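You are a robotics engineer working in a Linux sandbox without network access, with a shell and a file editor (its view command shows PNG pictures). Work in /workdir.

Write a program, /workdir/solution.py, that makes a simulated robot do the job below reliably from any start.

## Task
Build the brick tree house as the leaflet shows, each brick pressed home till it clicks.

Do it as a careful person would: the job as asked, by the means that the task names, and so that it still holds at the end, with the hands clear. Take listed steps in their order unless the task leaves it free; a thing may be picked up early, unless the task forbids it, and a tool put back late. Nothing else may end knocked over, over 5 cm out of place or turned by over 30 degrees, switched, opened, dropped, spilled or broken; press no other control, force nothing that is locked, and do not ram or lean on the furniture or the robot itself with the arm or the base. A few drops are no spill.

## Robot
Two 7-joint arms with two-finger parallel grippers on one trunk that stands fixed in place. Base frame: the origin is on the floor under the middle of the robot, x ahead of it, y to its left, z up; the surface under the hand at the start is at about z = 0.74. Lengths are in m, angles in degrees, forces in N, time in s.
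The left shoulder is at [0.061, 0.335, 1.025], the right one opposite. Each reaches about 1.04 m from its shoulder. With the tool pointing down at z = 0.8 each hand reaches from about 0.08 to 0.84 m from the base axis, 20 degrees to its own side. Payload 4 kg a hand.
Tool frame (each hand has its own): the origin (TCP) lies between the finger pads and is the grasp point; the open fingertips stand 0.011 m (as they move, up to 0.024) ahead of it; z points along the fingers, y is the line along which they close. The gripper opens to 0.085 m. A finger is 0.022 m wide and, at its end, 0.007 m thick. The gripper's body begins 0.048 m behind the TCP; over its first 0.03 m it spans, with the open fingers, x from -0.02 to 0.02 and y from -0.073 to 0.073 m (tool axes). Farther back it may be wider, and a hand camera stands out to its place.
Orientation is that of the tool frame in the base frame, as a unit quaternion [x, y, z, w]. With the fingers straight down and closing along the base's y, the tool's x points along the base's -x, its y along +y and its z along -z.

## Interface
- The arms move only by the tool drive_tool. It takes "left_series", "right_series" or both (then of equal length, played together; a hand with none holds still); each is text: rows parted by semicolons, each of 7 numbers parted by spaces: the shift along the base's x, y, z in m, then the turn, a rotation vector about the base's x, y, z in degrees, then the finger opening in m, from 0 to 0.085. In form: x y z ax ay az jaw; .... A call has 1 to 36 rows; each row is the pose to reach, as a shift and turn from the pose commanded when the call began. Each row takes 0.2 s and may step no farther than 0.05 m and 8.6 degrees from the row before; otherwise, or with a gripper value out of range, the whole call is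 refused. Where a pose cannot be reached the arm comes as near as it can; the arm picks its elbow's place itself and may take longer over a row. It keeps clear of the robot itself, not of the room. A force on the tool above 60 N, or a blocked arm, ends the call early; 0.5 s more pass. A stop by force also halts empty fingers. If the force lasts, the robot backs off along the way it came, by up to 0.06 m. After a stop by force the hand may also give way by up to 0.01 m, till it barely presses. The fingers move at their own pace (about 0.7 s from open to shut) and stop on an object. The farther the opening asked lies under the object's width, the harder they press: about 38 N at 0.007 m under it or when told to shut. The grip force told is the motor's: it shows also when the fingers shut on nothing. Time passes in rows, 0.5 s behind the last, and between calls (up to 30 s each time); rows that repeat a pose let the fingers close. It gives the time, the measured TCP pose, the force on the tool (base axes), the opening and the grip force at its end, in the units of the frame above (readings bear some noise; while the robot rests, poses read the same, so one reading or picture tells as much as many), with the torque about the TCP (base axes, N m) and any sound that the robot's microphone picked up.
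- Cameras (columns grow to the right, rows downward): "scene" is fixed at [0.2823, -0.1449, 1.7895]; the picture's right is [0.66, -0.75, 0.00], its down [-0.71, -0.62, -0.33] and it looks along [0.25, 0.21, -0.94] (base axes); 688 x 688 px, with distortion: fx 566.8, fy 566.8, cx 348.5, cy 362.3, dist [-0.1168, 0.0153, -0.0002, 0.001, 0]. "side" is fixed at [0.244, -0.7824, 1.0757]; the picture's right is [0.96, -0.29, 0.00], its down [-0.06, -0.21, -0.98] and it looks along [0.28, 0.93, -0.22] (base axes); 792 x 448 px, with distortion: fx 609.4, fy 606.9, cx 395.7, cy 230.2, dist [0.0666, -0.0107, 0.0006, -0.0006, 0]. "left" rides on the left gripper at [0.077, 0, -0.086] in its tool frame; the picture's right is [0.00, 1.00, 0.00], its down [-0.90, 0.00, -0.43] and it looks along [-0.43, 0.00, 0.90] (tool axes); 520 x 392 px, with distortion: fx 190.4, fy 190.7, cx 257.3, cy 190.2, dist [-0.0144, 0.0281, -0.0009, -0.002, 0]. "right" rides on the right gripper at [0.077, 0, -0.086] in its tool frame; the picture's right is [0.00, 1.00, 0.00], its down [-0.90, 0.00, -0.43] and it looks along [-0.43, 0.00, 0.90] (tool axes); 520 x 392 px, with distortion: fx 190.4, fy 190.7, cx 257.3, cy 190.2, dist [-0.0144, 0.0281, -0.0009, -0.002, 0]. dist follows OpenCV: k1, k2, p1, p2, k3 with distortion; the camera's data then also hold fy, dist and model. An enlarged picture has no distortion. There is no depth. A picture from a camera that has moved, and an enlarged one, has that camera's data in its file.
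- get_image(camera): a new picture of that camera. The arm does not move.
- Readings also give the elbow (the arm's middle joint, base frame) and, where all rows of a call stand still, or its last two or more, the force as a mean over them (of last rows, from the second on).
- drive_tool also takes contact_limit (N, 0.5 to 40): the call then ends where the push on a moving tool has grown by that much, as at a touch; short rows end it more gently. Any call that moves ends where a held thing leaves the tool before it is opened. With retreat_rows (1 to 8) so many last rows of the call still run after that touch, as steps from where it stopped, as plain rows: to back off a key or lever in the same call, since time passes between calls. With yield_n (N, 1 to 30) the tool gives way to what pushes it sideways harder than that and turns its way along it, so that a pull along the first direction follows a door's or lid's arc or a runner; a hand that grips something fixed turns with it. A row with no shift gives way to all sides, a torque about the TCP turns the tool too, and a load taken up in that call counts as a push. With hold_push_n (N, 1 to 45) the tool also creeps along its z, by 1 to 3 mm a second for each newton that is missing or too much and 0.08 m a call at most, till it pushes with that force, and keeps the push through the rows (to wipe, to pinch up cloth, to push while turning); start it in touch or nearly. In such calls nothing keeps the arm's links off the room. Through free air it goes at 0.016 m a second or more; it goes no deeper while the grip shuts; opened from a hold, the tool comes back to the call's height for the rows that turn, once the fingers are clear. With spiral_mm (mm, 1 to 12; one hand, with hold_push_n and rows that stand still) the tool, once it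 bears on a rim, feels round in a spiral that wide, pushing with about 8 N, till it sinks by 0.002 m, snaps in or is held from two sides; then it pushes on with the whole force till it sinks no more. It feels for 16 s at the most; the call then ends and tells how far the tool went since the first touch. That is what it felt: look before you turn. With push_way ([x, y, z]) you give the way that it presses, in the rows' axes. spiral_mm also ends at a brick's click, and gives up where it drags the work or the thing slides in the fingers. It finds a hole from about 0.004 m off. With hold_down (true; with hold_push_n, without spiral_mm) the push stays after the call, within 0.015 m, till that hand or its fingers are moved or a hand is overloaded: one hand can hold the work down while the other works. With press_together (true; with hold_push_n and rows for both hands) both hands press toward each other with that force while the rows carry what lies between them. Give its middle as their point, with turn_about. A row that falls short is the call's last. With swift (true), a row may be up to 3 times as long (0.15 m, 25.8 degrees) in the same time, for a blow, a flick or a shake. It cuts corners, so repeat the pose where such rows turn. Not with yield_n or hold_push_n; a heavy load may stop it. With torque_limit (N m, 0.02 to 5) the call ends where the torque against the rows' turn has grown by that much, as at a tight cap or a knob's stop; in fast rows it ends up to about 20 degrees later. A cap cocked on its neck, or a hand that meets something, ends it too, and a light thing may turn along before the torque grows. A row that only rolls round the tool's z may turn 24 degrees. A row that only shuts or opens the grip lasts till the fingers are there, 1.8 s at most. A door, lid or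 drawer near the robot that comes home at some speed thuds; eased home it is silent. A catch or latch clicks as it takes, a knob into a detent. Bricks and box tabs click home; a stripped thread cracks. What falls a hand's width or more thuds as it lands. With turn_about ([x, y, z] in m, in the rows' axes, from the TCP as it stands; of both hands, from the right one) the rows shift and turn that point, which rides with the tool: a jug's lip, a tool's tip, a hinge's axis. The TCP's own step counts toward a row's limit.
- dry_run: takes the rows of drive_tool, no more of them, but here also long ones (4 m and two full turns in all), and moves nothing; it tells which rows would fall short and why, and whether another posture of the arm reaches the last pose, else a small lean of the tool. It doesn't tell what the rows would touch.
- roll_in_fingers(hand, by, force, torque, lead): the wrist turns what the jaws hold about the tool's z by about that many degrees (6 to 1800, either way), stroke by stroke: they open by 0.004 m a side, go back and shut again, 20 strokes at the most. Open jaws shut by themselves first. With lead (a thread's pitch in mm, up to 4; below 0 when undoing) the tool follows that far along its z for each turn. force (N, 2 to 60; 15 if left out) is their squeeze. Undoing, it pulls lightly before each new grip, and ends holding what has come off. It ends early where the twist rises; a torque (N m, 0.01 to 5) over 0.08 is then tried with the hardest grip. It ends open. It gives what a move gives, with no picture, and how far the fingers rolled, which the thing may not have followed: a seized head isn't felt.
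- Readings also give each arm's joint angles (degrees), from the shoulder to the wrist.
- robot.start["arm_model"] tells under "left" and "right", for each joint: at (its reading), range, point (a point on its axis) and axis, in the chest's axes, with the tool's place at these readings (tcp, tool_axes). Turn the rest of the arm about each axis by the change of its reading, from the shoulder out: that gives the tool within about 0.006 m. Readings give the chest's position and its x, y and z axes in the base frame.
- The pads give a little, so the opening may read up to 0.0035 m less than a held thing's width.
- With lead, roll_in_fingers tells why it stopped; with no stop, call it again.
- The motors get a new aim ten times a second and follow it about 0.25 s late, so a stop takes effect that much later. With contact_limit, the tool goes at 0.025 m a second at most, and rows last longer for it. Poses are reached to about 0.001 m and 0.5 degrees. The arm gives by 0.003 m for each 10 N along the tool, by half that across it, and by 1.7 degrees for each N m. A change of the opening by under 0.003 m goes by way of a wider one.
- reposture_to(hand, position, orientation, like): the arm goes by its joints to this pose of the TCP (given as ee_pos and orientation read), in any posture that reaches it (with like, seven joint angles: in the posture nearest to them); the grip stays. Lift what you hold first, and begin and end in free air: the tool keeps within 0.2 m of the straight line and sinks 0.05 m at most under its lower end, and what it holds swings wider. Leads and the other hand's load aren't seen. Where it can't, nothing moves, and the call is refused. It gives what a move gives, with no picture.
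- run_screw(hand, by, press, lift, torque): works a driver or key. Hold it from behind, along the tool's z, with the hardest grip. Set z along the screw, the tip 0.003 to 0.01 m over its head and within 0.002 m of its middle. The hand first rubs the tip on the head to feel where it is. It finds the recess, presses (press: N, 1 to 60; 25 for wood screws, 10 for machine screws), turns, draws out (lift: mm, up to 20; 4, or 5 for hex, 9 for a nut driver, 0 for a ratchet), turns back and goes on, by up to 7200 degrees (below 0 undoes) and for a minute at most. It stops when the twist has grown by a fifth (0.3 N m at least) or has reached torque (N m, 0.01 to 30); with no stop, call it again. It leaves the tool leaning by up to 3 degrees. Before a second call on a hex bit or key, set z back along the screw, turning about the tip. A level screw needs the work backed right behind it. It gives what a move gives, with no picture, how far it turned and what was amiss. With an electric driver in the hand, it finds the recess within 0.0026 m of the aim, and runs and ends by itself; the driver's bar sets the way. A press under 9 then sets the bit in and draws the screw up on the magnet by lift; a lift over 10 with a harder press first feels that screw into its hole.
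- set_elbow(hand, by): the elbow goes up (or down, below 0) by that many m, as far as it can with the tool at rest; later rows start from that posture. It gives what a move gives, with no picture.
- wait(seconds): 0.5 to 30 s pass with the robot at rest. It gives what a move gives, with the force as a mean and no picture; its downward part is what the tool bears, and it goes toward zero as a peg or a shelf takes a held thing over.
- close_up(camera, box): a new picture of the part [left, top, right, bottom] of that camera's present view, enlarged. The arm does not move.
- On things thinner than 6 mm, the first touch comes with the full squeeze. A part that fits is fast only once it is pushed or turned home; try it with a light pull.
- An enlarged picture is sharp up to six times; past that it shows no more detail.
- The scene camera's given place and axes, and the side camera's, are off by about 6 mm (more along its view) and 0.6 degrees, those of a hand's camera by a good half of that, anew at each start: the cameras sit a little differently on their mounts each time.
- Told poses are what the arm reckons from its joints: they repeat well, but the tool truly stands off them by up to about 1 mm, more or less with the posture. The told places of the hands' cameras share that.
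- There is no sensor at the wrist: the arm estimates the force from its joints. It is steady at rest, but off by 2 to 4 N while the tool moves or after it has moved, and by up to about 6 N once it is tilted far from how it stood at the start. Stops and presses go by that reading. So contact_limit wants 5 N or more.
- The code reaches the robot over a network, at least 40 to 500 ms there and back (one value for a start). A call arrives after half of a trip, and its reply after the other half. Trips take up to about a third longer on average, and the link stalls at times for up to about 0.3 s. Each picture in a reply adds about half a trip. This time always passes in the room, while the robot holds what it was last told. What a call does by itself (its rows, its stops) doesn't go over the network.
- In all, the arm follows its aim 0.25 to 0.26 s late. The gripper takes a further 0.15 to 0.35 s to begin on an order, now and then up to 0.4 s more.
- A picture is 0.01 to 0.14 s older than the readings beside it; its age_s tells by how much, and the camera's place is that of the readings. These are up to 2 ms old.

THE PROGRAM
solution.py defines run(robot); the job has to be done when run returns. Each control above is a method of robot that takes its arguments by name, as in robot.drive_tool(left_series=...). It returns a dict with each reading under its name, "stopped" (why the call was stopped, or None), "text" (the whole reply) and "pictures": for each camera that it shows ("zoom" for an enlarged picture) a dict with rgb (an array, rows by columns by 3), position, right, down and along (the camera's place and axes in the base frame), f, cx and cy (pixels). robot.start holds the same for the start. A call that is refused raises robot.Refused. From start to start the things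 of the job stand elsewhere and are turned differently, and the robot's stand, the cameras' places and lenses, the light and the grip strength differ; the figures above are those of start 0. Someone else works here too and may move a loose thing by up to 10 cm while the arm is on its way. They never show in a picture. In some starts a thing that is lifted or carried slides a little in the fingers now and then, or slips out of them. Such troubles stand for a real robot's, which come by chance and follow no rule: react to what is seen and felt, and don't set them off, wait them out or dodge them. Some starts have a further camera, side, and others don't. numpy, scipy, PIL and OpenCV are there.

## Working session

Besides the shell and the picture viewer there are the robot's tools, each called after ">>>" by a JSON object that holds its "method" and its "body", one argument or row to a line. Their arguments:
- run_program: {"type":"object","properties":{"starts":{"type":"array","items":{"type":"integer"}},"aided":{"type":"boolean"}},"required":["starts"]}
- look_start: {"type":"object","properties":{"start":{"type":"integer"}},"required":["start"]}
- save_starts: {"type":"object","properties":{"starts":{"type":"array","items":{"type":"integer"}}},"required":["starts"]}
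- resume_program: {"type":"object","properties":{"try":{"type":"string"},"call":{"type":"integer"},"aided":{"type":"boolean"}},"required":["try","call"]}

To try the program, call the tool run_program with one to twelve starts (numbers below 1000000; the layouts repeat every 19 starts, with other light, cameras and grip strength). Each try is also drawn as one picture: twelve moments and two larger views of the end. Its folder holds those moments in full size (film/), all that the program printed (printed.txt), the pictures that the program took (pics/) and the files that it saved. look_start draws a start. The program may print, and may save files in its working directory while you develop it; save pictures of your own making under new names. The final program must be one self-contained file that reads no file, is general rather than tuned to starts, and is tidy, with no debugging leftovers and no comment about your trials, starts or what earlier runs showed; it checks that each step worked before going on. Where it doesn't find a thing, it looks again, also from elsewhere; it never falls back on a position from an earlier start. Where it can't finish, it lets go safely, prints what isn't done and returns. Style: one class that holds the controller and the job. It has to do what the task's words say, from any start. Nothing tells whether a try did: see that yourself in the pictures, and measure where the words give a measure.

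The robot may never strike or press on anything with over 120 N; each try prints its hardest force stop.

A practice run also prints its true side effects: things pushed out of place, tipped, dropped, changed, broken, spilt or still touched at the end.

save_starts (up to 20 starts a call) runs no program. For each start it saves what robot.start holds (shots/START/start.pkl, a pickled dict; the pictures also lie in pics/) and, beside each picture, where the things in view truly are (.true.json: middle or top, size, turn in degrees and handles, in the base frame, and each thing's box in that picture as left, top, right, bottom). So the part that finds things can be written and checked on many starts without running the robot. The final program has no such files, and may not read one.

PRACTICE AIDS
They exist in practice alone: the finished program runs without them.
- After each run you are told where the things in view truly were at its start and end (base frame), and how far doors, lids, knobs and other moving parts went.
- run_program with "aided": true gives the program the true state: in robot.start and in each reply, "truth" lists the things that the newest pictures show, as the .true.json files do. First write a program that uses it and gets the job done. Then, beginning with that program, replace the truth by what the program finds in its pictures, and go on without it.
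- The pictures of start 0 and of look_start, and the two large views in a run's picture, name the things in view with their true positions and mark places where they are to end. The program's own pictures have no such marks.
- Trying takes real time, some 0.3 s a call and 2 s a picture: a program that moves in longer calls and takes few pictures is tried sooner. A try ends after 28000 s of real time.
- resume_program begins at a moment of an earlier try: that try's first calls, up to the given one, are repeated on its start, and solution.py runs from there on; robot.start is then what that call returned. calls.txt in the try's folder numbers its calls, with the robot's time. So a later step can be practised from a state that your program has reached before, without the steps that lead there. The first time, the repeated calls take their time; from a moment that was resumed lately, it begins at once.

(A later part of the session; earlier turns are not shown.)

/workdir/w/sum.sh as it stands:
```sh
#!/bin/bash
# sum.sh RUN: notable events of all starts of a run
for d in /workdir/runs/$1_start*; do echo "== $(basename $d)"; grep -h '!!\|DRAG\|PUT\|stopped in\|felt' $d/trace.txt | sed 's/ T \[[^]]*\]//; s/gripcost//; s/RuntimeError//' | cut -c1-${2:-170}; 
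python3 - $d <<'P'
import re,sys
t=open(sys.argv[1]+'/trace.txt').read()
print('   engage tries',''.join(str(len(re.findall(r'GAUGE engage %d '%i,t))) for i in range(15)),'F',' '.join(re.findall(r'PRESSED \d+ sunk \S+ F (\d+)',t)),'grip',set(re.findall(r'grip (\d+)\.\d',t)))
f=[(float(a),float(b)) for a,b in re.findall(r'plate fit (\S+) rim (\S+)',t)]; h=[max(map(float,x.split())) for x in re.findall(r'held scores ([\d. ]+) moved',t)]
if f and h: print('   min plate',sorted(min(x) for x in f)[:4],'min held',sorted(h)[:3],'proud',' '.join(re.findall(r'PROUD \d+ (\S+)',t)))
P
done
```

>>> {"method": "run_program", "body": {
  "starts": [1,2,3,9,10,12],
  "aided": true
}}

```text
start 1: the program ran to its end; ended at 728 s after 407 calls; force stops 0; side effects: none; picture: runs/016_start1/film.png
truly, at the start (base frame, m): green base plate middle [0.54, 0.252, 0.756], turned 4.0 degrees; brown two-by-two brick middle [0.733, 0.566, 0.763], turned -52.0 degrees; brown two-by-two brick middle [0.748, 0.258, 0.763], turned -56.0 degrees; brown two-by-two brick middle [0.704, -0.243, 0.763], turned -16.0 degrees; brown two-by-two brick middle [0.829, 0.206, 0.763], turned 75.0 degrees; orange two-by-eight building plate middle [0.617, -0.264, 0.756], turned -97.0 degrees; red two-by-four brick middle [0.477, -0.036, 0.761], turned -50.0 degrees; brown two-by-two brick middle [0.461, 0.115, 0.752], turned 5.0 degrees; yellow two-by-two brick middle [0.713, 0.353, 0.763], turned -13.0 degrees; red two-by-two brick middle [0.765, -0.064, 0.763], turned 96.0 degrees; brown two-by-two brick middle [0.566, 0.54, 0.763], turned -101.0 degrees; blue two-by-two sloped brick middle [0.493, 0.369, 0.763], turned -120.0 degrees; blue two-by-two sloped brick middle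 [0.684, -0.16, 0.763], turned 161.0 degrees; green two-by-six brick middle [0.734, 0.088, 0.763], turned -34.0 degrees; light green two-by-four brick middle [0.542, 0.098, 0.763], turned 126.0 degrees; green two-by-two brick middle [0.617, 0.027, 0.763], turned -28.0 degrees
truly, at the end (base frame, m): green base plate middle [0.583, 0.246, 0.756], turned 6.0 degrees; brown two-by-two brick middle [0.631, 0.251, 0.788], turned -84.0 degrees; brown two-by-two brick middle [0.536, 0.242, 0.788], turned 6.0 degrees; brown two-by-two brick middle [0.631, 0.251, 0.833], turned 96.0 degrees; brown two-by-two brick middle [0.631, 0.251, 0.814], turned 96.0 degrees; orange two-by-eight building plate middle [0.583, 0.246, 0.801], turned 6.0 degrees; red two-by-four brick middle [0.551, 0.243, 0.814], turned 6.0 degrees; brown two-by-two brick middle [0.631, 0.251, 0.769], turned 6.0 degrees; yellow two-by-two brick middle [0.536, 0.242, 0.833], turned 6.0 degrees; red two-by-two brick middle [0.567, 0.245, 0.833], turned -174.0 degrees; brown two-by-two brick middle [0.536, 0.242, 0.769], turned -84.0 degrees; blue two-by-two sloped brick middle [0.535, 0.242, 0.853], turned -174.0 degrees; blue two-by-two sloped brick middle [0.567, 0.245, 0.853], turned 6.0 degrees; green two-by-six brick middle [0.631, 0.251, 0.852], turned 6.0 degrees; light green two-by-four brick middle [0.631, 0.251, 0.872], turned -174.0 degrees; green two-by-two brick middle [0.631, 0.252, 0.891], turned 6.0 degrees
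The tree house is built: every part clicked home and was seen in its place.
real 980 cpu 79 sim 728 pics 88 calls 407

start 2: the program ran to its end; ended at 640 s after 399 calls; force stops 0; side effects: none; picture: runs/016_start2/film.png
truly, at the start (base frame, m): green base plate middle [0.493, 0.126, 0.756], turned 6.0 degrees; brown two-by-two brick middle [0.469, 0.231, 0.757], turned -7.0 degrees; brown two-by-two brick middle [0.705, 0.366, 0.763], turned -33.0 degrees; brown two-by-two brick middle [0.753, -0.092, 0.763], turned -100.0 degrees; brown two-by-two brick middle [0.566, 0.58, 0.763], turned -100.0 degrees; orange two-by-eight building plate middle [0.708, -0.253, 0.756], turned 116.0 degrees; red two-by-four brick middle [0.621, -0.211, 0.763], turned 106.0 degrees; brown two-by-two brick middle [0.647, 0.567, 0.763], turned 156.0 degrees; yellow two-by-two brick middle [0.465, 0.383, 0.752], turned 105.0 degrees; red two-by-two brick middle [0.465, 0.027, 0.757], turned -171.0 degrees; brown two-by-two brick middle [0.534, 0.355, 0.763], turned -81.0 degrees; blue two-by-two sloped brick middle [0.743, 0.511, 0.763], turned -102.0 degrees; blue two-by-two sloped brick middle [0.792, 0.184, 0.763], turned 139.0 degrees; green two-by-six brick middle [0.565, 0.246, 0.763], turned 166.0 degrees; light green two-by-four brick middle [0.83, 0.074, 0.763], turned 112.0 degrees; green two-by-two brick middle [0.699, 0.259, 0.763], turned 97.0 degrees
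truly, at the end (base frame, m): green base plate middle [0.581, 0.128, 0.756], turned 8.0 degrees; brown two-by-two brick middle [0.629, 0.134, 0.833], turned 8.0 degrees; brown two-by-two brick middle [0.533, 0.121, 0.769], turned 8.0 degrees; brown two-by-two brick middle [0.628, 0.134, 0.814], turned -82.0 degrees; brown two-by-two brick middle [0.628, 0.134, 0.788], turned -172.0 degrees; orange two-by-eight building plate middle [0.581, 0.128, 0.801], turned -172.0 degrees; red two-by-four brick middle [0.549, 0.123, 0.814], turned 8.0 degrees; brown two-by-two brick middle [0.533, 0.121, 0.788], turned 98.0 degrees; yellow two-by-two brick middle [0.533, 0.121, 0.833], turned 98.0 degrees; red two-by-two brick middle [0.565, 0.126, 0.833], turned -82.0 degrees; brown two-by-two brick middle [0.628, 0.134, 0.769], turned -82.0 degrees; blue two-by-two sloped brick middle [0.533, 0.121, 0.852], turned -172.0 degrees; blue two-by-two sloped brick middle [0.565, 0.126, 0.852], turned 8.0 degrees; green two-by-six brick middle [0.629, 0.134, 0.852], turned -172.0 degrees; light green two-by-four brick middle [0.629, 0.134, 0.872], turned -172.0 degrees; green two-by-two brick middle [0.629, 0.134, 0.891], turned 98.0 degrees
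Trying again: the brown 2x2 is not between the fingers.
The tree house is built: every part clicked home and was seen in its place.
real 908 cpu 64 sim 640 pics 91 calls 399

start 3: the program ran to its end; ended at 779 s after 401 calls; force stops 0; side effects: none; picture: runs/016_start3/film.png
truly, at the start (base frame, m): green base plate middle [0.656, 0.232, 0.756], turned -76.0 degrees; brown two-by-two brick middle [0.46, 0.556, 0.756], turned -55.0 degrees; brown two-by-two brick middle [0.467, 0.471, 0.758], turned -118.0 degrees; brown two-by-two brick middle [0.661, -0.153, 0.763], turned 44.0 degrees; brown two-by-two brick middle [0.559, 0.397, 0.763], turned 133.0 degrees; orange two-by-eight building plate middle [0.743, 0.052, 0.756], turned -130.0 degrees; red two-by-four brick middle [0.792, 0.19, 0.763], turned -134.0 degrees; brown two-by-two brick middle [0.734, 0.401, 0.763], turned -48.0 degrees; yellow two-by-two brick middle [0.635, 0.52, 0.763], turned -60.0 degrees; red two-by-two brick middle [0.466, -0.057, 0.757], turned 92.0 degrees; brown two-by-two brick middle [0.812, 0.368, 0.763], turned -32.0 degrees; blue two-by-two sloped brick middle [0.768, 0.472, 0.763], turned 2.0 degrees; blue two-by-two sloped brick middle [0.637, -0.079, 0.763], turned 25.0 degrees; green two-by-six brick middle [0.49, 0.167, 0.763], turned -19.0 degrees; light green two-by-four brick middle [0.521, -0.05, 0.763], turned 90.0 degrees; green two-by-two brick middle [0.569, -0.167, 0.763], turned -135.0 degrees
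truly, at the end (base frame, m): green base plate middle [0.657, 0.233, 0.756], turned -75.0 degrees; brown two-by-two brick middle [0.536, 0.558, 0.767], turned 27.0 degrees; brown two-by-two brick middle [0.645, 0.28, 0.788], turned -165.0 degrees; brown two-by-two brick middle [0.645, 0.28, 0.814], turned 15.0 degrees; brown two-by-two brick middle [0.67, 0.187, 0.769], turned 105.0 degrees; orange two-by-eight building plate middle [0.657, 0.233, 0.801], turned -75.0 degrees; red two-by-four brick middle [0.666, 0.202, 0.814], turned 105.0 degrees; brown two-by-two brick middle [0.645, 0.28, 0.769], turned -165.0 degrees; yellow two-by-two brick middle [0.67, 0.187, 0.833], turned -165.0 degrees; red two-by-two brick middle [0.662, 0.218, 0.833], turned 15.0 degrees; brown two-by-two brick middle [0.67, 0.187, 0.788], turned -75.0 degrees; blue two-by-two sloped brick middle [0.768, 0.472, 0.763], turned 2.0 degrees; blue two-by-two sloped brick middle [0.637, -0.079, 0.763], turned 25.0 degrees; green two-by-six brick middle [0.49, 0.167, 0.763], turned -19.0 degrees; light green two-by-four brick middle [0.521, -0.05, 0.763], turned 90.0 degrees; green two-by-two brick middle [0.569, -0.167, 0.763], turned -135.0 degrees
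Trying again: the brown 2x2 is not between the fingers.
Trying again: the left hand falls short.
Stopped: the left hand falls short. Not built in: brown 2x2, blue slope, blue slope, green 2x6, light green 2x4, green 2x2.
real 1077 cpu 149 sim 779 pics 107 calls 401

start 9: the program ran to its end; ended at 506 s after 267 calls; force stops 0; side effects: none; picture: runs/016_start9/film.png
truly, at the start (base frame, m): green base plate middle [0.458, 0.05, 0.753], turned 80.0 degrees; brown two-by-two brick middle [0.74, 0.469, 0.763], turned 111.0 degrees; brown two-by-two brick middle [0.681, 0.293, 0.763], turned -106.0 degrees; brown two-by-two brick middle [0.463, -0.092, 0.752], turned 73.0 degrees; brown two-by-two brick middle [0.714, 0.091, 0.763], turned -60.0 degrees; orange two-by-eight building plate middle [0.785, -0.201, 0.756], turned 28.0 degrees; red two-by-four brick middle [0.719, 0.201, 0.763], turned 71.0 degrees; brown two-by-two brick middle [0.789, 0.179, 0.763], turned 78.0 degrees; yellow two-by-two brick middle [0.577, 0.243, 0.763], turned -80.0 degrees; red two-by-two brick middle [0.562, 0.044, 0.763], turned 90.0 degrees; brown two-by-two brick middle [0.487, 0.333, 0.763], turned -4.0 degrees; blue two-by-two sloped brick middle [0.803, 0.501, 0.763], turned -120.0 degrees; blue two-by-two sloped brick middle [0.628, -0.269, 0.763], turned 117.0 degrees; green two-by-six brick middle [0.645, 0.524, 0.763], turned -8.0 degrees; light green two-by-four brick middle [0.596, -0.02, 0.763], turned -87.0 degrees; green two-by-two brick middle [0.598, 0.13, 0.763], turned 62.0 degrees
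truly, at the end (base frame, m): green base plate middle [0.552, 0.019, 0.756], turned 79.0 degrees; brown two-by-two brick middle [0.543, -0.029, 0.788], turned -11.0 degrees; brown two-by-two brick middle [0.562, 0.066, 0.769], turned 169.0 degrees; brown two-by-two brick middle [0.562, 0.066, 0.814], turned 79.0 degrees; brown two-by-two brick middle [0.562, 0.066, 0.788], turned -101.0 degrees; orange two-by-eight building plate middle [0.552, 0.019, 0.801], turned 79.0 degrees; red two-by-four brick middle [0.546, -0.013, 0.814], turned 79.0 degrees; brown two-by-two brick middle [0.789, 0.179, 0.763], turned 78.0 degrees; yellow two-by-two brick middle [0.543, -0.029, 0.833], turned -101.0 degrees; red two-by-two brick middle [0.549, 0.003, 0.836], turned 79.0 degrees; brown two-by-two brick middle [0.543, -0.028, 0.769], turned -101.0 degrees; blue two-by-two sloped brick middle [0.803, 0.501, 0.763], turned -120.0 degrees; blue two-by-two sloped brick middle [0.628, -0.269, 0.763], turned 117.0 degrees; green two-by-six brick middle [0.645, 0.524, 0.763], turned -8.0 degrees; light green two-by-four brick middle [0.663, 0.396, 0.763], turned -40.0 degrees; green two-by-two brick middle [0.622, 0.177, 0.763], turned 60.0 degrees
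Stopped: row 1 steps farther than a row can; nothing moved. Not built in: red 2x2, brown 2x2, blue slope, blue slope, green 2x6, light green 2x4, green 2x2.
real 680 cpu 60 sim 506 pics 58 calls 267

start 10: the program ran to its end; ended at 692 s after 416 calls; force stops 0; side effects: none; picture: runs/016_start10/film.png
truly, at the start (base frame, m): green base plate middle [0.536, 0.155, 0.756], turned -123.0 degrees; brown two-by-two brick middle [0.502, 0.518, 0.763], turned -9.0 degrees; brown two-by-two brick middle [0.494, 0.427, 0.763], turned 119.0 degrees; brown two-by-two brick middle [0.813, -0.068, 0.763], turned -150.0 degrees; brown two-by-two brick middle [0.691, 0.348, 0.763], turned -23.0 degrees; orange two-by-eight building plate middle [0.634, -0.275, 0.756], turned -165.0 degrees; red two-by-four brick middle [0.604, -0.113, 0.763], turned 160.0 degrees; brown two-by-two brick middle [0.522, 0.366, 0.763], turned 124.0 degrees; yellow two-by-two brick middle [0.649, 0.499, 0.763], turned -19.0 degrees; red two-by-two brick middle [0.578, -0.202, 0.763], turned -63.0 degrees; brown two-by-two brick middle [0.707, 0.235, 0.763], turned 112.0 degrees; blue two-by-two sloped brick middle [0.791, 0.31, 0.763], turned -74.0 degrees; blue two-by-two sloped brick middle [0.461, -0.064, 0.752], turned 117.0 degrees; green two-by-six brick middle [0.819, 0.179, 0.763], turned -105.0 degrees; light green two-by-four brick middle [0.791, -0.154, 0.763], turned -169.0 degrees; green two-by-two brick middle [0.738, 0.099, 0.763], turned -165.0 degrees
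truly, at the end (base frame, m): green base plate middle [0.586, 0.149, 0.756], turned -135.0 degrees; brown two-by-two brick middle [0.62, 0.184, 0.769], turned 45.0 degrees; brown two-by-two brick middle [0.62, 0.184, 0.788], turned 135.0 degrees; brown two-by-two brick middle [0.62, 0.184, 0.833], turned -134.0 degrees; brown two-by-two brick middle [0.553, 0.115, 0.769], turned 45.0 degrees; orange two-by-eight building plate middle [0.586, 0.15, 0.801], turned -135.0 degrees; red two-by-four brick middle [0.564, 0.127, 0.814], turned -135.0 degrees; brown two-by-two brick middle [0.553, 0.115, 0.788], turned -135.0 degrees; yellow two-by-two brick middle [0.552, 0.116, 0.833], turned 45.0 degrees; red two-by-two brick middle [0.575, 0.138, 0.833], turned -44.0 degrees; brown two-by-two brick middle [0.62, 0.184, 0.814], turned 136.0 degrees; blue two-by-two sloped brick middle [0.575, 0.139, 0.852], turned 46.0 degrees; blue two-by-two sloped brick middle [0.552, 0.116, 0.852], turned -135.0 degrees; green two-by-six brick middle [0.62, 0.184, 0.852], turned 46.0 degrees; light green two-by-four brick middle [0.62, 0.184, 0.872], turned -134.0 degrees; green two-by-two brick middle [0.62, 0.185, 0.891], turned -134.0 degrees
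The tree house is built: every part clicked home and was seen in its place.
real 952 cpu 83 sim 692 pics 94 calls 416

start 12: the program ran to its end; ended at 1092 s after 520 calls; force stops 0; side effects: none; picture: runs/016_start12/film.png
truly, at the start (base frame, m): green base plate middle [0.843, 0.024, 0.755], turned -137.0 degrees; brown two-by-two brick middle [0.469, 0.312, 0.758], turned -126.0 degrees; brown two-by-two brick middle [0.664, 0.574, 0.763], turned -114.0 degrees; brown two-by-two brick middle [0.704, 0.063, 0.763], turned 126.0 degrees; brown two-by-two brick middle [0.761, 0.222, 0.763], turned 26.0 degrees; orange two-by-eight building plate middle [0.718, -0.155, 0.756], turned -154.0 degrees; red two-by-four brick middle [0.497, 0.171, 0.763], turned -147.0 degrees; brown two-by-two brick middle [0.632, 0.16, 0.763], turned 89.0 degrees; yellow two-by-two brick middle [0.533, 0.534, 0.763], turned 83.0 degrees; red two-by-two brick middle [0.611, -0.235, 0.763], turned -107.0 degrees; brown two-by-two brick middle [0.492, 0.448, 0.763], turned 81.0 degrees; blue two-by-two sloped brick middle [0.588, 0.228, 0.763], turned 155.0 degrees; blue two-by-two sloped brick middle [0.595, -0.162, 0.763], turned 83.0 degrees; green two-by-six brick middle [0.797, 0.574, 0.763], turned -98.0 degrees; light green two-by-four brick middle [0.61, 0.099, 0.763], turned 85.0 degrees; green two-by-two brick middle [0.487, -0.152, 0.763], turned 114.0 degrees
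truly, at the end (base frame, m): green base plate middle [0.605, 0.042, 0.756], turned -123.0 degrees; brown two-by-two brick middle [0.631, 0.082, 0.814], turned 147.0 degrees; brown two-by-two brick middle [0.58, 0.001, 0.788], turned 57.0 degrees; brown two-by-two brick middle [0.631, 0.082, 0.769], turned 57.0 degrees; brown two-by-two brick middle [0.631, 0.082, 0.788], turned -123.0 degrees; orange two-by-eight building plate middle [0.605, 0.042, 0.801], turned -123.0 degrees; red two-by-four brick middle [0.588, 0.015, 0.814], turned -123.0 degrees; brown two-by-two brick middle [0.631, 0.082, 0.833], turned 57.0 degrees; yellow two-by-two brick middle [0.58, 0.001, 0.833], turned -33.0 degrees; red two-by-two brick middle [0.597, 0.028, 0.833], turned -123.0 degrees; brown two-by-two brick middle [0.58, 0.001, 0.769], turned -33.0 degrees; blue two-by-two sloped brick middle [0.58, 0.001, 0.852], turned -123.0 degrees; blue two-by-two sloped brick middle [0.597, 0.028, 0.852], turned 57.0 degrees; green two-by-six brick middle [0.631, 0.082, 0.852], turned -122.0 degrees; light green two-by-four brick middle [0.631, 0.082, 0.871], turned 58.0 degrees; green two-by-two brick middle [0.631, 0.082, 0.891], turned 58.0 degrees
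The tree house is built: every part clicked home and was seen in its place.
real 1419 cpu 198 sim 1092 pics 134 calls 520
```

```bash
cd /workdir/w; ./sum.sh 016
```

```text
== 016_start1
   98 c38   DRAG base plate@[539 253 755] tilt0 yaw4 m0.60 [44.8 -3.6 -0. ]
  107 c41      drive drag left to [539.  252.7 769.6] err [ 0.4 -0.  15.5] 0.2deg F [-0.9, 0.5, 2.1] w 0.0 stopped in row 11 (left hand): the force on the tool changed by
  241 c128  TAKE orange 2x8@[ 618 -263  754] tilt0 yaw83 m0.81 right lean 0  0.0 cost 1.5 open 0.048 PUT orange 2x8@[ 562 -131  754] tilt0 yaw80 m0.60
  402 c228  TAKE red 2x2@[766 -63 761] tilt0 yaw6 m0.79 right lean 15  0.0 cost 1.8 open 0.048 PUT red 2x2@[581 -51 761] tilt0 yaw40 m0.60
  465 c261  TAKE brown 2x2@[ 705 -242  761] tilt0 yaw74 m0.83 right lean 0  0.0 cost 1.4 open 0.048 PUT brown 2x2@[542 -91 761] tilt0 yaw100 m0.60
  582 c319  TAKE blue slope@[ 685 -159  761] tilt0 yaw161 m0.80 right lean 0  0.0 cost 1.4 open 0.048 PUT blue slope@[581 -51 761] tilt0 yaw-140 m0.60
   engage tries 211211412111111 F 15 12 14 18 23 26 29 13 13 16 17 12 12 23 27 grip {'32', '33', '35'}
   min plate [0.63, 0.63, 0.64, 0.65] min held [0.69, 0.7, 0.7] proud -0.32 -0.15 1.04 0.06 0.72 0.27 -0.10 0.03 0.70 0.09 -0.46 -0.64 -0.03 0.59 -1.79
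== 016_start10
   92 c38   DRAG base plate@[536 156 755] tilt0 yaw57 m0.60 [47.8 -6.2 -0. ]
  100 c41      drive drag left to [536.2 156.2 769.6] err [ 0.6  0.  15.9] 0.3deg F [0.2, 0.3, 1.4] w 0.0 stopped in row 11 (left hand): the force on the tool changed by 
  440 c286  DRAG green 2x6@[820 180 761] tilt0 yaw75 m0.72 [-120.6  130.1   -0. ]
  448 c289     drive drag left to [809.  176.3 781.7] err [ 0.4 -0.4 17.8] 0.1deg F [-1.0, 0.1, 0.2] w 0.0 stopped in row 12 (left hand): the force on the tool changed by
  479 c300  DRAG green 2x6@[816 189 761] tilt0 yaw76 m0.73 [-116.7  121.2   -0. ]
  488 c303     drive drag left to [806.6 190.8 781.7] err [ 0.9 -0.1 17.3] 0.2deg F [0.1, 1.1, 0.0] w 0.0 stopped in row 12 (left hand): the force on the tool changed by 
  527 c317  TAKE green 2x6@[810 198 761] tilt0 yaw76 m0.73 right lean 60  1.2 cost 12.8 open 0.048 PUT green 2x6@[599 -30 761] tilt0 yaw100 m0.60
   engage tries 111111111112181 F 12 14 10 16 22 28 22 9 14 16 10 14 15 24 15 grip {'33', '34', '35', '36'}
   min plate [0.52, 0.53, 0.53, 0.53] min held [0.59, 0.63, 0.67] proud 0.85 0.85 1.31 1.08 -0.15 0.55 0.38 -0.27 1.21 -0.64 -0.95 -0.76 0.95 0.16 -1.67
== 016_start12
  460 c148  TAKE brown 2x2@[704  63 761] tilt0 yaw36 m0.71 left lean 7  0.0 cost 1.4 open 0.048 PUT brown 2x2@[683 250 761] tilt0 yaw60 m0.60
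  482 c158  TAKE light green 2x4@[609  98 761] tilt0 yaw85 m0.65 left lean 0  0.0 cost 1.4 open 0.048 PUT light green 2x4@[603 330 761] tilt0 yaw120 m0.60
  498 c164     drive set_down left to [603.  330.  781.2] err [ 0.5 -0.7  4.9] 0.3deg F [-1.3, 2.6, 2.8] w 0.0316 stopped in row 8 (left hand): the force on the tool chan
  501 c166  DRAG base plate@[843  23 753] tilt6 yaw43 m0.60 [-240.     7.4    0. ]
  509 c169     drive drag left to [807.2  30.7 769.5] err [ 0.   0.4 15.5] 0.5deg F [-0.1, 0.5, 0.3] w 0.0 stopped in row 13 (left hand): the force on the tool changed by
  940 c423  TAKE green 2x6@[797 573 761] tilt0 yaw82 m0.75 left lean 30  0.0 cost 4.2 open 0.048 PUT green 2x6@[683 510 761] tilt0 yaw100 m0.60
 1070 c505    PRESSED 14 sunk 13.1 F 40 grip 31.9 !! NO CLICK
 1074 c509    !! TAMP
   engage tries 111111121112214 F 16 14 14 20 26 26 18 10 10 9 14 15 14 22 40 11 grip {'37', '32', '30', '31', '27'}
   min plate [0.5, 0.5, 0.53, 0.55] min held [0.63, 0.64, 0.64] proud 0.35 0.50 0.65 1.03 0.79 0.59 0.11 1.08 1.31 0.14 -0.57 0.37 -0.22 -0.24 -0.30 -0.53
== 016_start2
   92 c38   DRAG base plate@[494 128 755] tilt1 yaw6 m0.60 [92.   2.2 -0. ]
  100 c41      drive drag left to [506.4 123.1 770.5] err [ 0.1 -0.3 14.7] 0.2deg F [-0.1, -1.3, 0.9] w 0.0 stopped in row 11 (left hand): the force on the tool changed b
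  303 c182  !! drive ('the brown 2x2 is not between the fingers')
  540 c339    PRESSED 12 sunk -4.2 F 41 grip 29.2 !! NO CLICK
  546 c340     drive  left to [628.1 131.5 869.4] err [ 0.4  2.8 -2.5] 0.8deg F [1.3, 1.3, -1.0] w 0.0316 stopped in row 2 (left hand): it sank and bears again, or is hel
  556 c346  TAKE light green 2x4@[830  75 761] tilt0 yaw112 m0.71 left lean 22  1.6 cost 5.4 open 0.080 PUT light green 2x4@[621  10 761] tilt0 yaw80 m0.60
   engage tries 212112112221422 F 16 15 9 10 30 30 13 9 10 10 11 12 41 21 9 grip {'30', '35', '29', '28'}
   min plate [0.57, 0.57, 0.58, 0.58] min held [0.63, 0.64, 0.68] proud -0.08 0.14 1.24 0.24 0.05 0.91 0.42 0.05 0.88 0.33 -0.57 0.75 0.43 0.97 1.00
== 016_start3
  425 c168  !! drive ('the brown 2x2 is not between the fingers')
  532 c241    !! TAMP
  549 c253    PRESSED 4 sunk 1.8 F 42 grip 24.1 !! NO CLICK
  552 c256    !! TAMP
  570 c268    PRESSED 4 sunk 1.8 F 40 grip 20.6 !! NO CLICK
  725 c367  TAKE brown 2x2@[462 557 756] tilt90 yaw-92 m0.60 left lean 0  0.0 cost 20.4 open 0.048 PUT brown 2x2@[537 560 767] tilt90 yaw-60 m0.60
  751 c379  TAKE brown 2x2@[537 560 767] tilt90 yaw-59 m0.57 left lean 30  0.4 cost 8.2 open 0.048 PUT brown 2x2@[537 560 761] tilt0 yaw-140 m0.60
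  766 c387  !! take ('the left hand falls short')
   engage tries 132131143000000 F 16 23 10 21 27 42 40 26 16 11 11 grip {'20', '23', '25', '24'}
   min plate [0.54, 0.54, 0.58, 0.58] min held [0.5, 0.51, 0.57] proud -0.01 0.64 0.00 1.20 2.00 2.08 1.50 -0.02 -0.78 1.27 1.15
== 016_start9
  112 c41   TAKE red 2x2@[562  46 761] tilt0 yaw-0 m0.81 left lean 0  0.0 cost 1.5 open 0.048 PUT red 2x2@[581 338 761] tilt0 yaw40 m0.60
  138 c51   TAKE light green 2x4@[596 -18 761] tilt0 yaw93 m0.73 left lean 0  0.0 cost 1.4 open 0.048 PUT light green 2x4@[661 398 761] tilt0 yaw140 m0.60
  162 c61   TAKE green 2x2@[598 131 761] tilt0 yaw63 m0.83 left lean 0  0.0 cost 1.2 open 0.048 PUT green 2x2@[621 178 761] tilt0 yaw60 m0.60
  178 c69   DRAG base plate@[458  51 752] tilt8 yaw80 m0.60 [ 97.9 -33.4   0. ]
  184 c72      drive drag left to [505.9 127.8 773.3] err [ 0.  -0.5 12. ] 0.2deg F [0.2, 0.7, 1.8] w 0.0 stopped in row 12 (left hand): the force on the tool changed by 
  498 c263  !! drive Refused('row 1 steps farther than a row can; nothing moved')
   engage tries 112112212000000 F 21 17 15 10 24 23 21 16 grip {'23', '22', '21'}
   min plate [0.65, 0.66, 0.68, 0.68] min held [0.47, 0.61, 0.65] proud -0.11 -0.38 -0.14 -0.35 0.98 -0.34 -0.45 0.04
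```

```bash
cd /workdir/w; wc -l p*.py trace.py; cat p1_geometry.py
```

```text
  225 p1_geometry.py
  179 p2_fit.py
  242 p3_find.py
  159 p4_arm.py
  733 p5_job.py
   79 trace.py
 1617 total
"""Build the brick tree house of the leaflet with two arms and their hand cameras.

Poses are 4 x 4 matrices. A part's own frame has its origin in the middle of its underside,
x along its length (a slope falls toward +x) and z along its studs.
"""
from collections import Counter
from contextlib import suppress
from functools import lru_cache
from itertools import islice, product
from types import SimpleNamespace

import cv2
import numpy as np
from scipy.spatial import KDTree
from scipy.spatial.transform import Rotation

# ---------------------------------------------------------------- the bricks and the leaflet

PITCH, PLAY = 0.016, 0.0004
BRICK, PLATE, SLOPE_LIP = 0.0192, 0.0064, 0.0066
STUD_HEIGHT, STUD_RADIUS, STUD_BORE = 0.0042, 0.0046, 0.0029
WALL, TUBE_RADII = 0.0029, (0.0049, 0.0065)

# kind: colour, studs along, studs across, height
KINDS = {
    "base plate": ("green", 12, 6, PLATE),
    "brown 2x2": ("brown", 2, 2, BRICK),
    "orange 2x8": ("orange", 8, 2, PLATE),
    "red 2x4": ("red", 4, 2, BRICK),
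    "red 2x2": ("red", 2, 2, BRICK),
    "yellow 2x2": ("yellow", 2, 2, BRICK),
    "blue slope": ("blue", 2, 2, BRICK),
    "green 2x6": ("green", 6, 2, BRICK),
    "light green 2x4": ("light green", 4, 2, BRICK),
    "green 2x2": ("green", 2, 2, BRICK),
}

# The leaflet's steps 2 to 10. All parts stand on the base plate's two middle rows.
# kind, first stud column (of 0 to 11), bricks beneath, plates beneath, turn
LEAFLET = [
    ("brown 2x2", 2, 0, 1, 0), ("brown 2x2", 8, 0, 1, 0),
    ("brown 2x2", 2, 1, 1, 0), ("brown 2x2", 8, 1, 1, 0),
    ("orange 2x8", 2, 2, 1, 0),
    ("red 2x4", 2, 2, 2, 0), ("brown 2x2", 8, 2, 2, 0),
    ("yellow 2x2", 2, 3, 2, 0), ("red 2x2", 4, 3, 2, 0), ("brown 2x2", 8, 3, 2, 0),
    ("blue slope", 2, 4, 2, 180), ("blue slope", 4, 4, 2, 0),
    ("green 2x6", 6, 4, 2, 0),
    ("light green 2x4", 7, 5, 2, 0),
    ("green 2x2", 8, 6, 2, 0),
]


# ---------------------------------------------------------------- poses and shapes

UP = np.array([0, 0, 1.0])


def pose(place=(0, 0, 0), turn=(0, 0, 0)):
    """A pose from a position and a rotation matrix or a rotation vector in degrees."""
    result = np.eye(4)
    turn = np.asarray(turn, float)
    result[:3, :3] = turn if turn.ndim == 2 else Rotation.from_rotvec(turn, degrees=True).as_matrix()
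    result[:3, 3] = place
    return result


def inverse(frame):
    return pose(-frame[:3, :3].T @ frame[:3, 3], frame[:3, :3].T)


def apply(frame, points):
    return np.asarray(points) @ frame[:3, :3].T + frame[:3, 3]


def turn_of(frame):
    return Rotation.from_matrix(frame[:3, :3]).as_rotvec(degrees=True)


def shifted(frame, shift):
    return pose(frame[:3, 3] + shift, frame[:3, :3])


def length(vector):
    return float(np.linalg.norm(vector))


def unit(vectors):
    vectors = np.asarray(vectors, float)
    return vectors / np.maximum(np.linalg.norm(vectors, axis=-1, keepdims=True), 1e-12)


def angle_between(a, b):
    return float(np.degrees(np.arccos(np.clip(unit(a) @ unit(b), -1, 1))))


def turn_between(a, b):
    """The shortest turn from one direction to another, as a rotation vector in degrees."""
    return unit(np.cross(a, b)) * angle_between(a, b)


def apart(a, b):
    """The distance and the angle between two poses."""
    return length(a[:3, 3] - b[:3, 3]), length(turn_of(inverse(a) @ b))


def wrapped(degrees):
    return (degrees + 180) % 360 - 180


def box_corners(low, high):
    return np.array(list(product(*zip(low, high))), float)


def box_planes(low, high):
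    """The planes (normal, offset) of a box; inside is where normal . point < offset."""
    return np.c_[np.r_[np.eye(3), -np.eye(3)], np.r_[high, np.negative(low)]]


@lru_cache(None)
def shape(kind):
    """The solid of a kind of part, with points along all the edges that a camera can see of it."""
    colour, columns, rows, height = KINDS[kind]
    x, y = (columns * PITCH - PLAY) / 2, (rows * PITCH - PLAY) / 2
    sloped = kind == "blue slope"
    profile = [(-x, 0), (x, 0)] + ([(x, SLOPE_LIP), (0, height)] if sloped else [(x, height)]) + [(-x, height)]
    profile = np.array([(a, 0, b) for a, b in profile])
    studs = np.array([((i - (columns - 1) / 2) * PITCH, (j - (rows - 1) / 2) * PITCH)
                      for i in range(1 if sloped else columns) for j in range(rows)])
    across = np.array([0, 1.0, 0])
    samples = []

    def line(a, b, first, second, role):
        count = max(2, round(length(b - a) / 0.002))
        for share in (np.arange(count) + 0.5) / count:
            samples.append(np.r_[a + share * (b - a), unit(b - a), first, second, role])

    def circle(centre, radius, face, role, walled=False):
        for angle in np.radians(np.arange(15, 360, 30)):
            out = np.array([np.cos(angle), np.sin(angle), 0])
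            samples.append(np.r_[centre + radius * out, np.cross(UP, out), face, out if walled else face, role])

    normals = unit(np.cross(across, np.roll(profile, -1, 0) - profile))
    for i, corner in enumerate(profile):
        line(corner - y * across, corner + y * across, normals[i - 1], normals[i], 0)
        for side in (-across, across):
            line(corner + y * side, profile[(i + 1) % len(profile)] + y * side, normals[i], side, 0)
    for stud in studs:
        circle(np.r_[stud, height + STUD_HEIGHT], STUD_RADIUS, UP, 1, walled=True)
        circle(np.r_[stud, height + STUD_HEIGHT], STUD_BORE, UP, 1)
        circle(np.r_[stud, height], STUD_RADIUS, UP, 2, walled=True)
    if rows == 2:
        rim = np.array([(-1, -1, 0), (1, -1, 0), (1, 1, 0), (-1, 1, 0)]) * (x - WALL, y - WALL, 0)
        for i in range(4):
            line(rim[i - 1], rim[i], -UP, -UP, 1)
        for i, radius in product(range(columns - 1), TUBE_RADII):
            circle(np.array([(i + 1 - columns / 2) * PITCH, 0, 0]), radius, -UP, 1)
    samples = np.array(samples)
    body = np.r_[profile - y * across, profile + y * across]
    tops = samples[(samples[:, 12] == 1) & (samples[:, 2] > height) & (samples[:, 11] == 0), :3]
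    box = np.array([(-x, -y, 0), (x, y, height + STUD_HEIGHT)])
    grid = np.array(list(product(*(np.linspace(a, b, 2 + int((b - a) / 0.006)) for a, b in box.T))))
    return SimpleNamespace(
        colour=colour, half=np.array([x, y, height / 2]), height=height, sloped=sloped, studs=studs,
        centre=np.array([0, 0, height / 2]), body=body, outline=np.r_[body, tops],
        period=360 if sloped else 90 if columns == rows else 180,
        box=box, skin=grid[np.isclose(grid[:, None], box).any((1, 2))],
        planes=np.r_[np.c_[normals, (normals * profile).sum(1)], [(0, 1, 0, y), (0, -1, 0, y)]],
        points=samples[:, :3], tangents=samples[:, 3:6], faces=(samples[:, 6:9], samples[:, 9:12]),
        on_body=samples[:, 12] == 0, concave=samples[:, 12] == 2)


def slot(step):
    """Where a step of the leaflet puts its part, in the base plate's frame."""
    kind, column, bricks, plates, turn = LEAFLET[step]
    return pose(((column + KINDS[kind][1] / 2 - 6) * PITCH, 0, bricks * BRICK + plates * PLATE), (0, 0, turn))


def placed(kind, frame):
    return SimpleNamespace(kind=kind, pose=frame, merit=0.6)


def lowest(kind, frame):
    return float(apply(frame, shape(kind).outline)[:, 2].min())


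def centre_of(part):
    return apply(part.pose, shape(part.kind).centre)


def skin_of(parts):
    """Points all over the boxes round some parts."""
    return np.concatenate([np.zeros((0, 3))] + [apply(part.pose, shape(part.kind).skin) for part in parts])


def assembly(steps):
    """The base plate and the parts of so many steps, as (kind, pose in the base plate's frame)."""
    return [("base plate", np.eye(4))] + [(LEAFLET[i][0], slot(i)) for i in range(steps)]


@lru_cache(None)
def studs_under(step):
    """The feet of the studs that a step's part is pressed onto, in the base plate's frame."""
    feet = np.concatenate([apply(place, [(*stud, shape(kind).height) for stud in shape(kind).studs])
                           for kind, place in assembly(step)])
    within = np.abs(apply(inverse(slot(step)), feet)) < (*shape(LEAFLET[step][0]).half[:2], 0.001)
    return feet[within.all(1)]


def fingertip(opening):
    """How far the fingertips stand ahead of the TCP; they swing on links as they close."""
    return 0.024 - 0.057 + np.sqrt(0.057 ** 2 - (opening / 2 - 0.0063) ** 2)


@lru_cache(None)
def hand_boxes(opening):
    """Boxes (low, high) in the tool frame: eight hold the fingers, three the wrist and its camera."""
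    tip, half = fingertip(opening), opening / 2
    finger = [((-0.011, half, tip - 0.004), (0.011, half + 0.007, tip)),
              ((-0.011, half, tip - 0.038), (0.011, half + 0.013, tip - 0.004)),
              ((-0.018, half - 0.002, tip - 0.056), (0.018, half + 0.029, tip - 0.038)),
              ((-0.020, 0.0, -0.095), (0.020, max(0.062, half + 0.031), tip - 0.056))]
    mirrored = [((a[0], -b[1], a[2]), (b[0], -a[1], b[2])) for a, b in finger]
    return np.array(finger + mirrored + [((-0.056, -0.045, -0.330), (0.040, 0.045, -0.080)),
                                         ((0.040, -0.016, -0.135), (0.098, 0.016, -0.080)),
                                         ((0.040, -0.050, -0.330), (0.085, 0.050, -0.135))])
```

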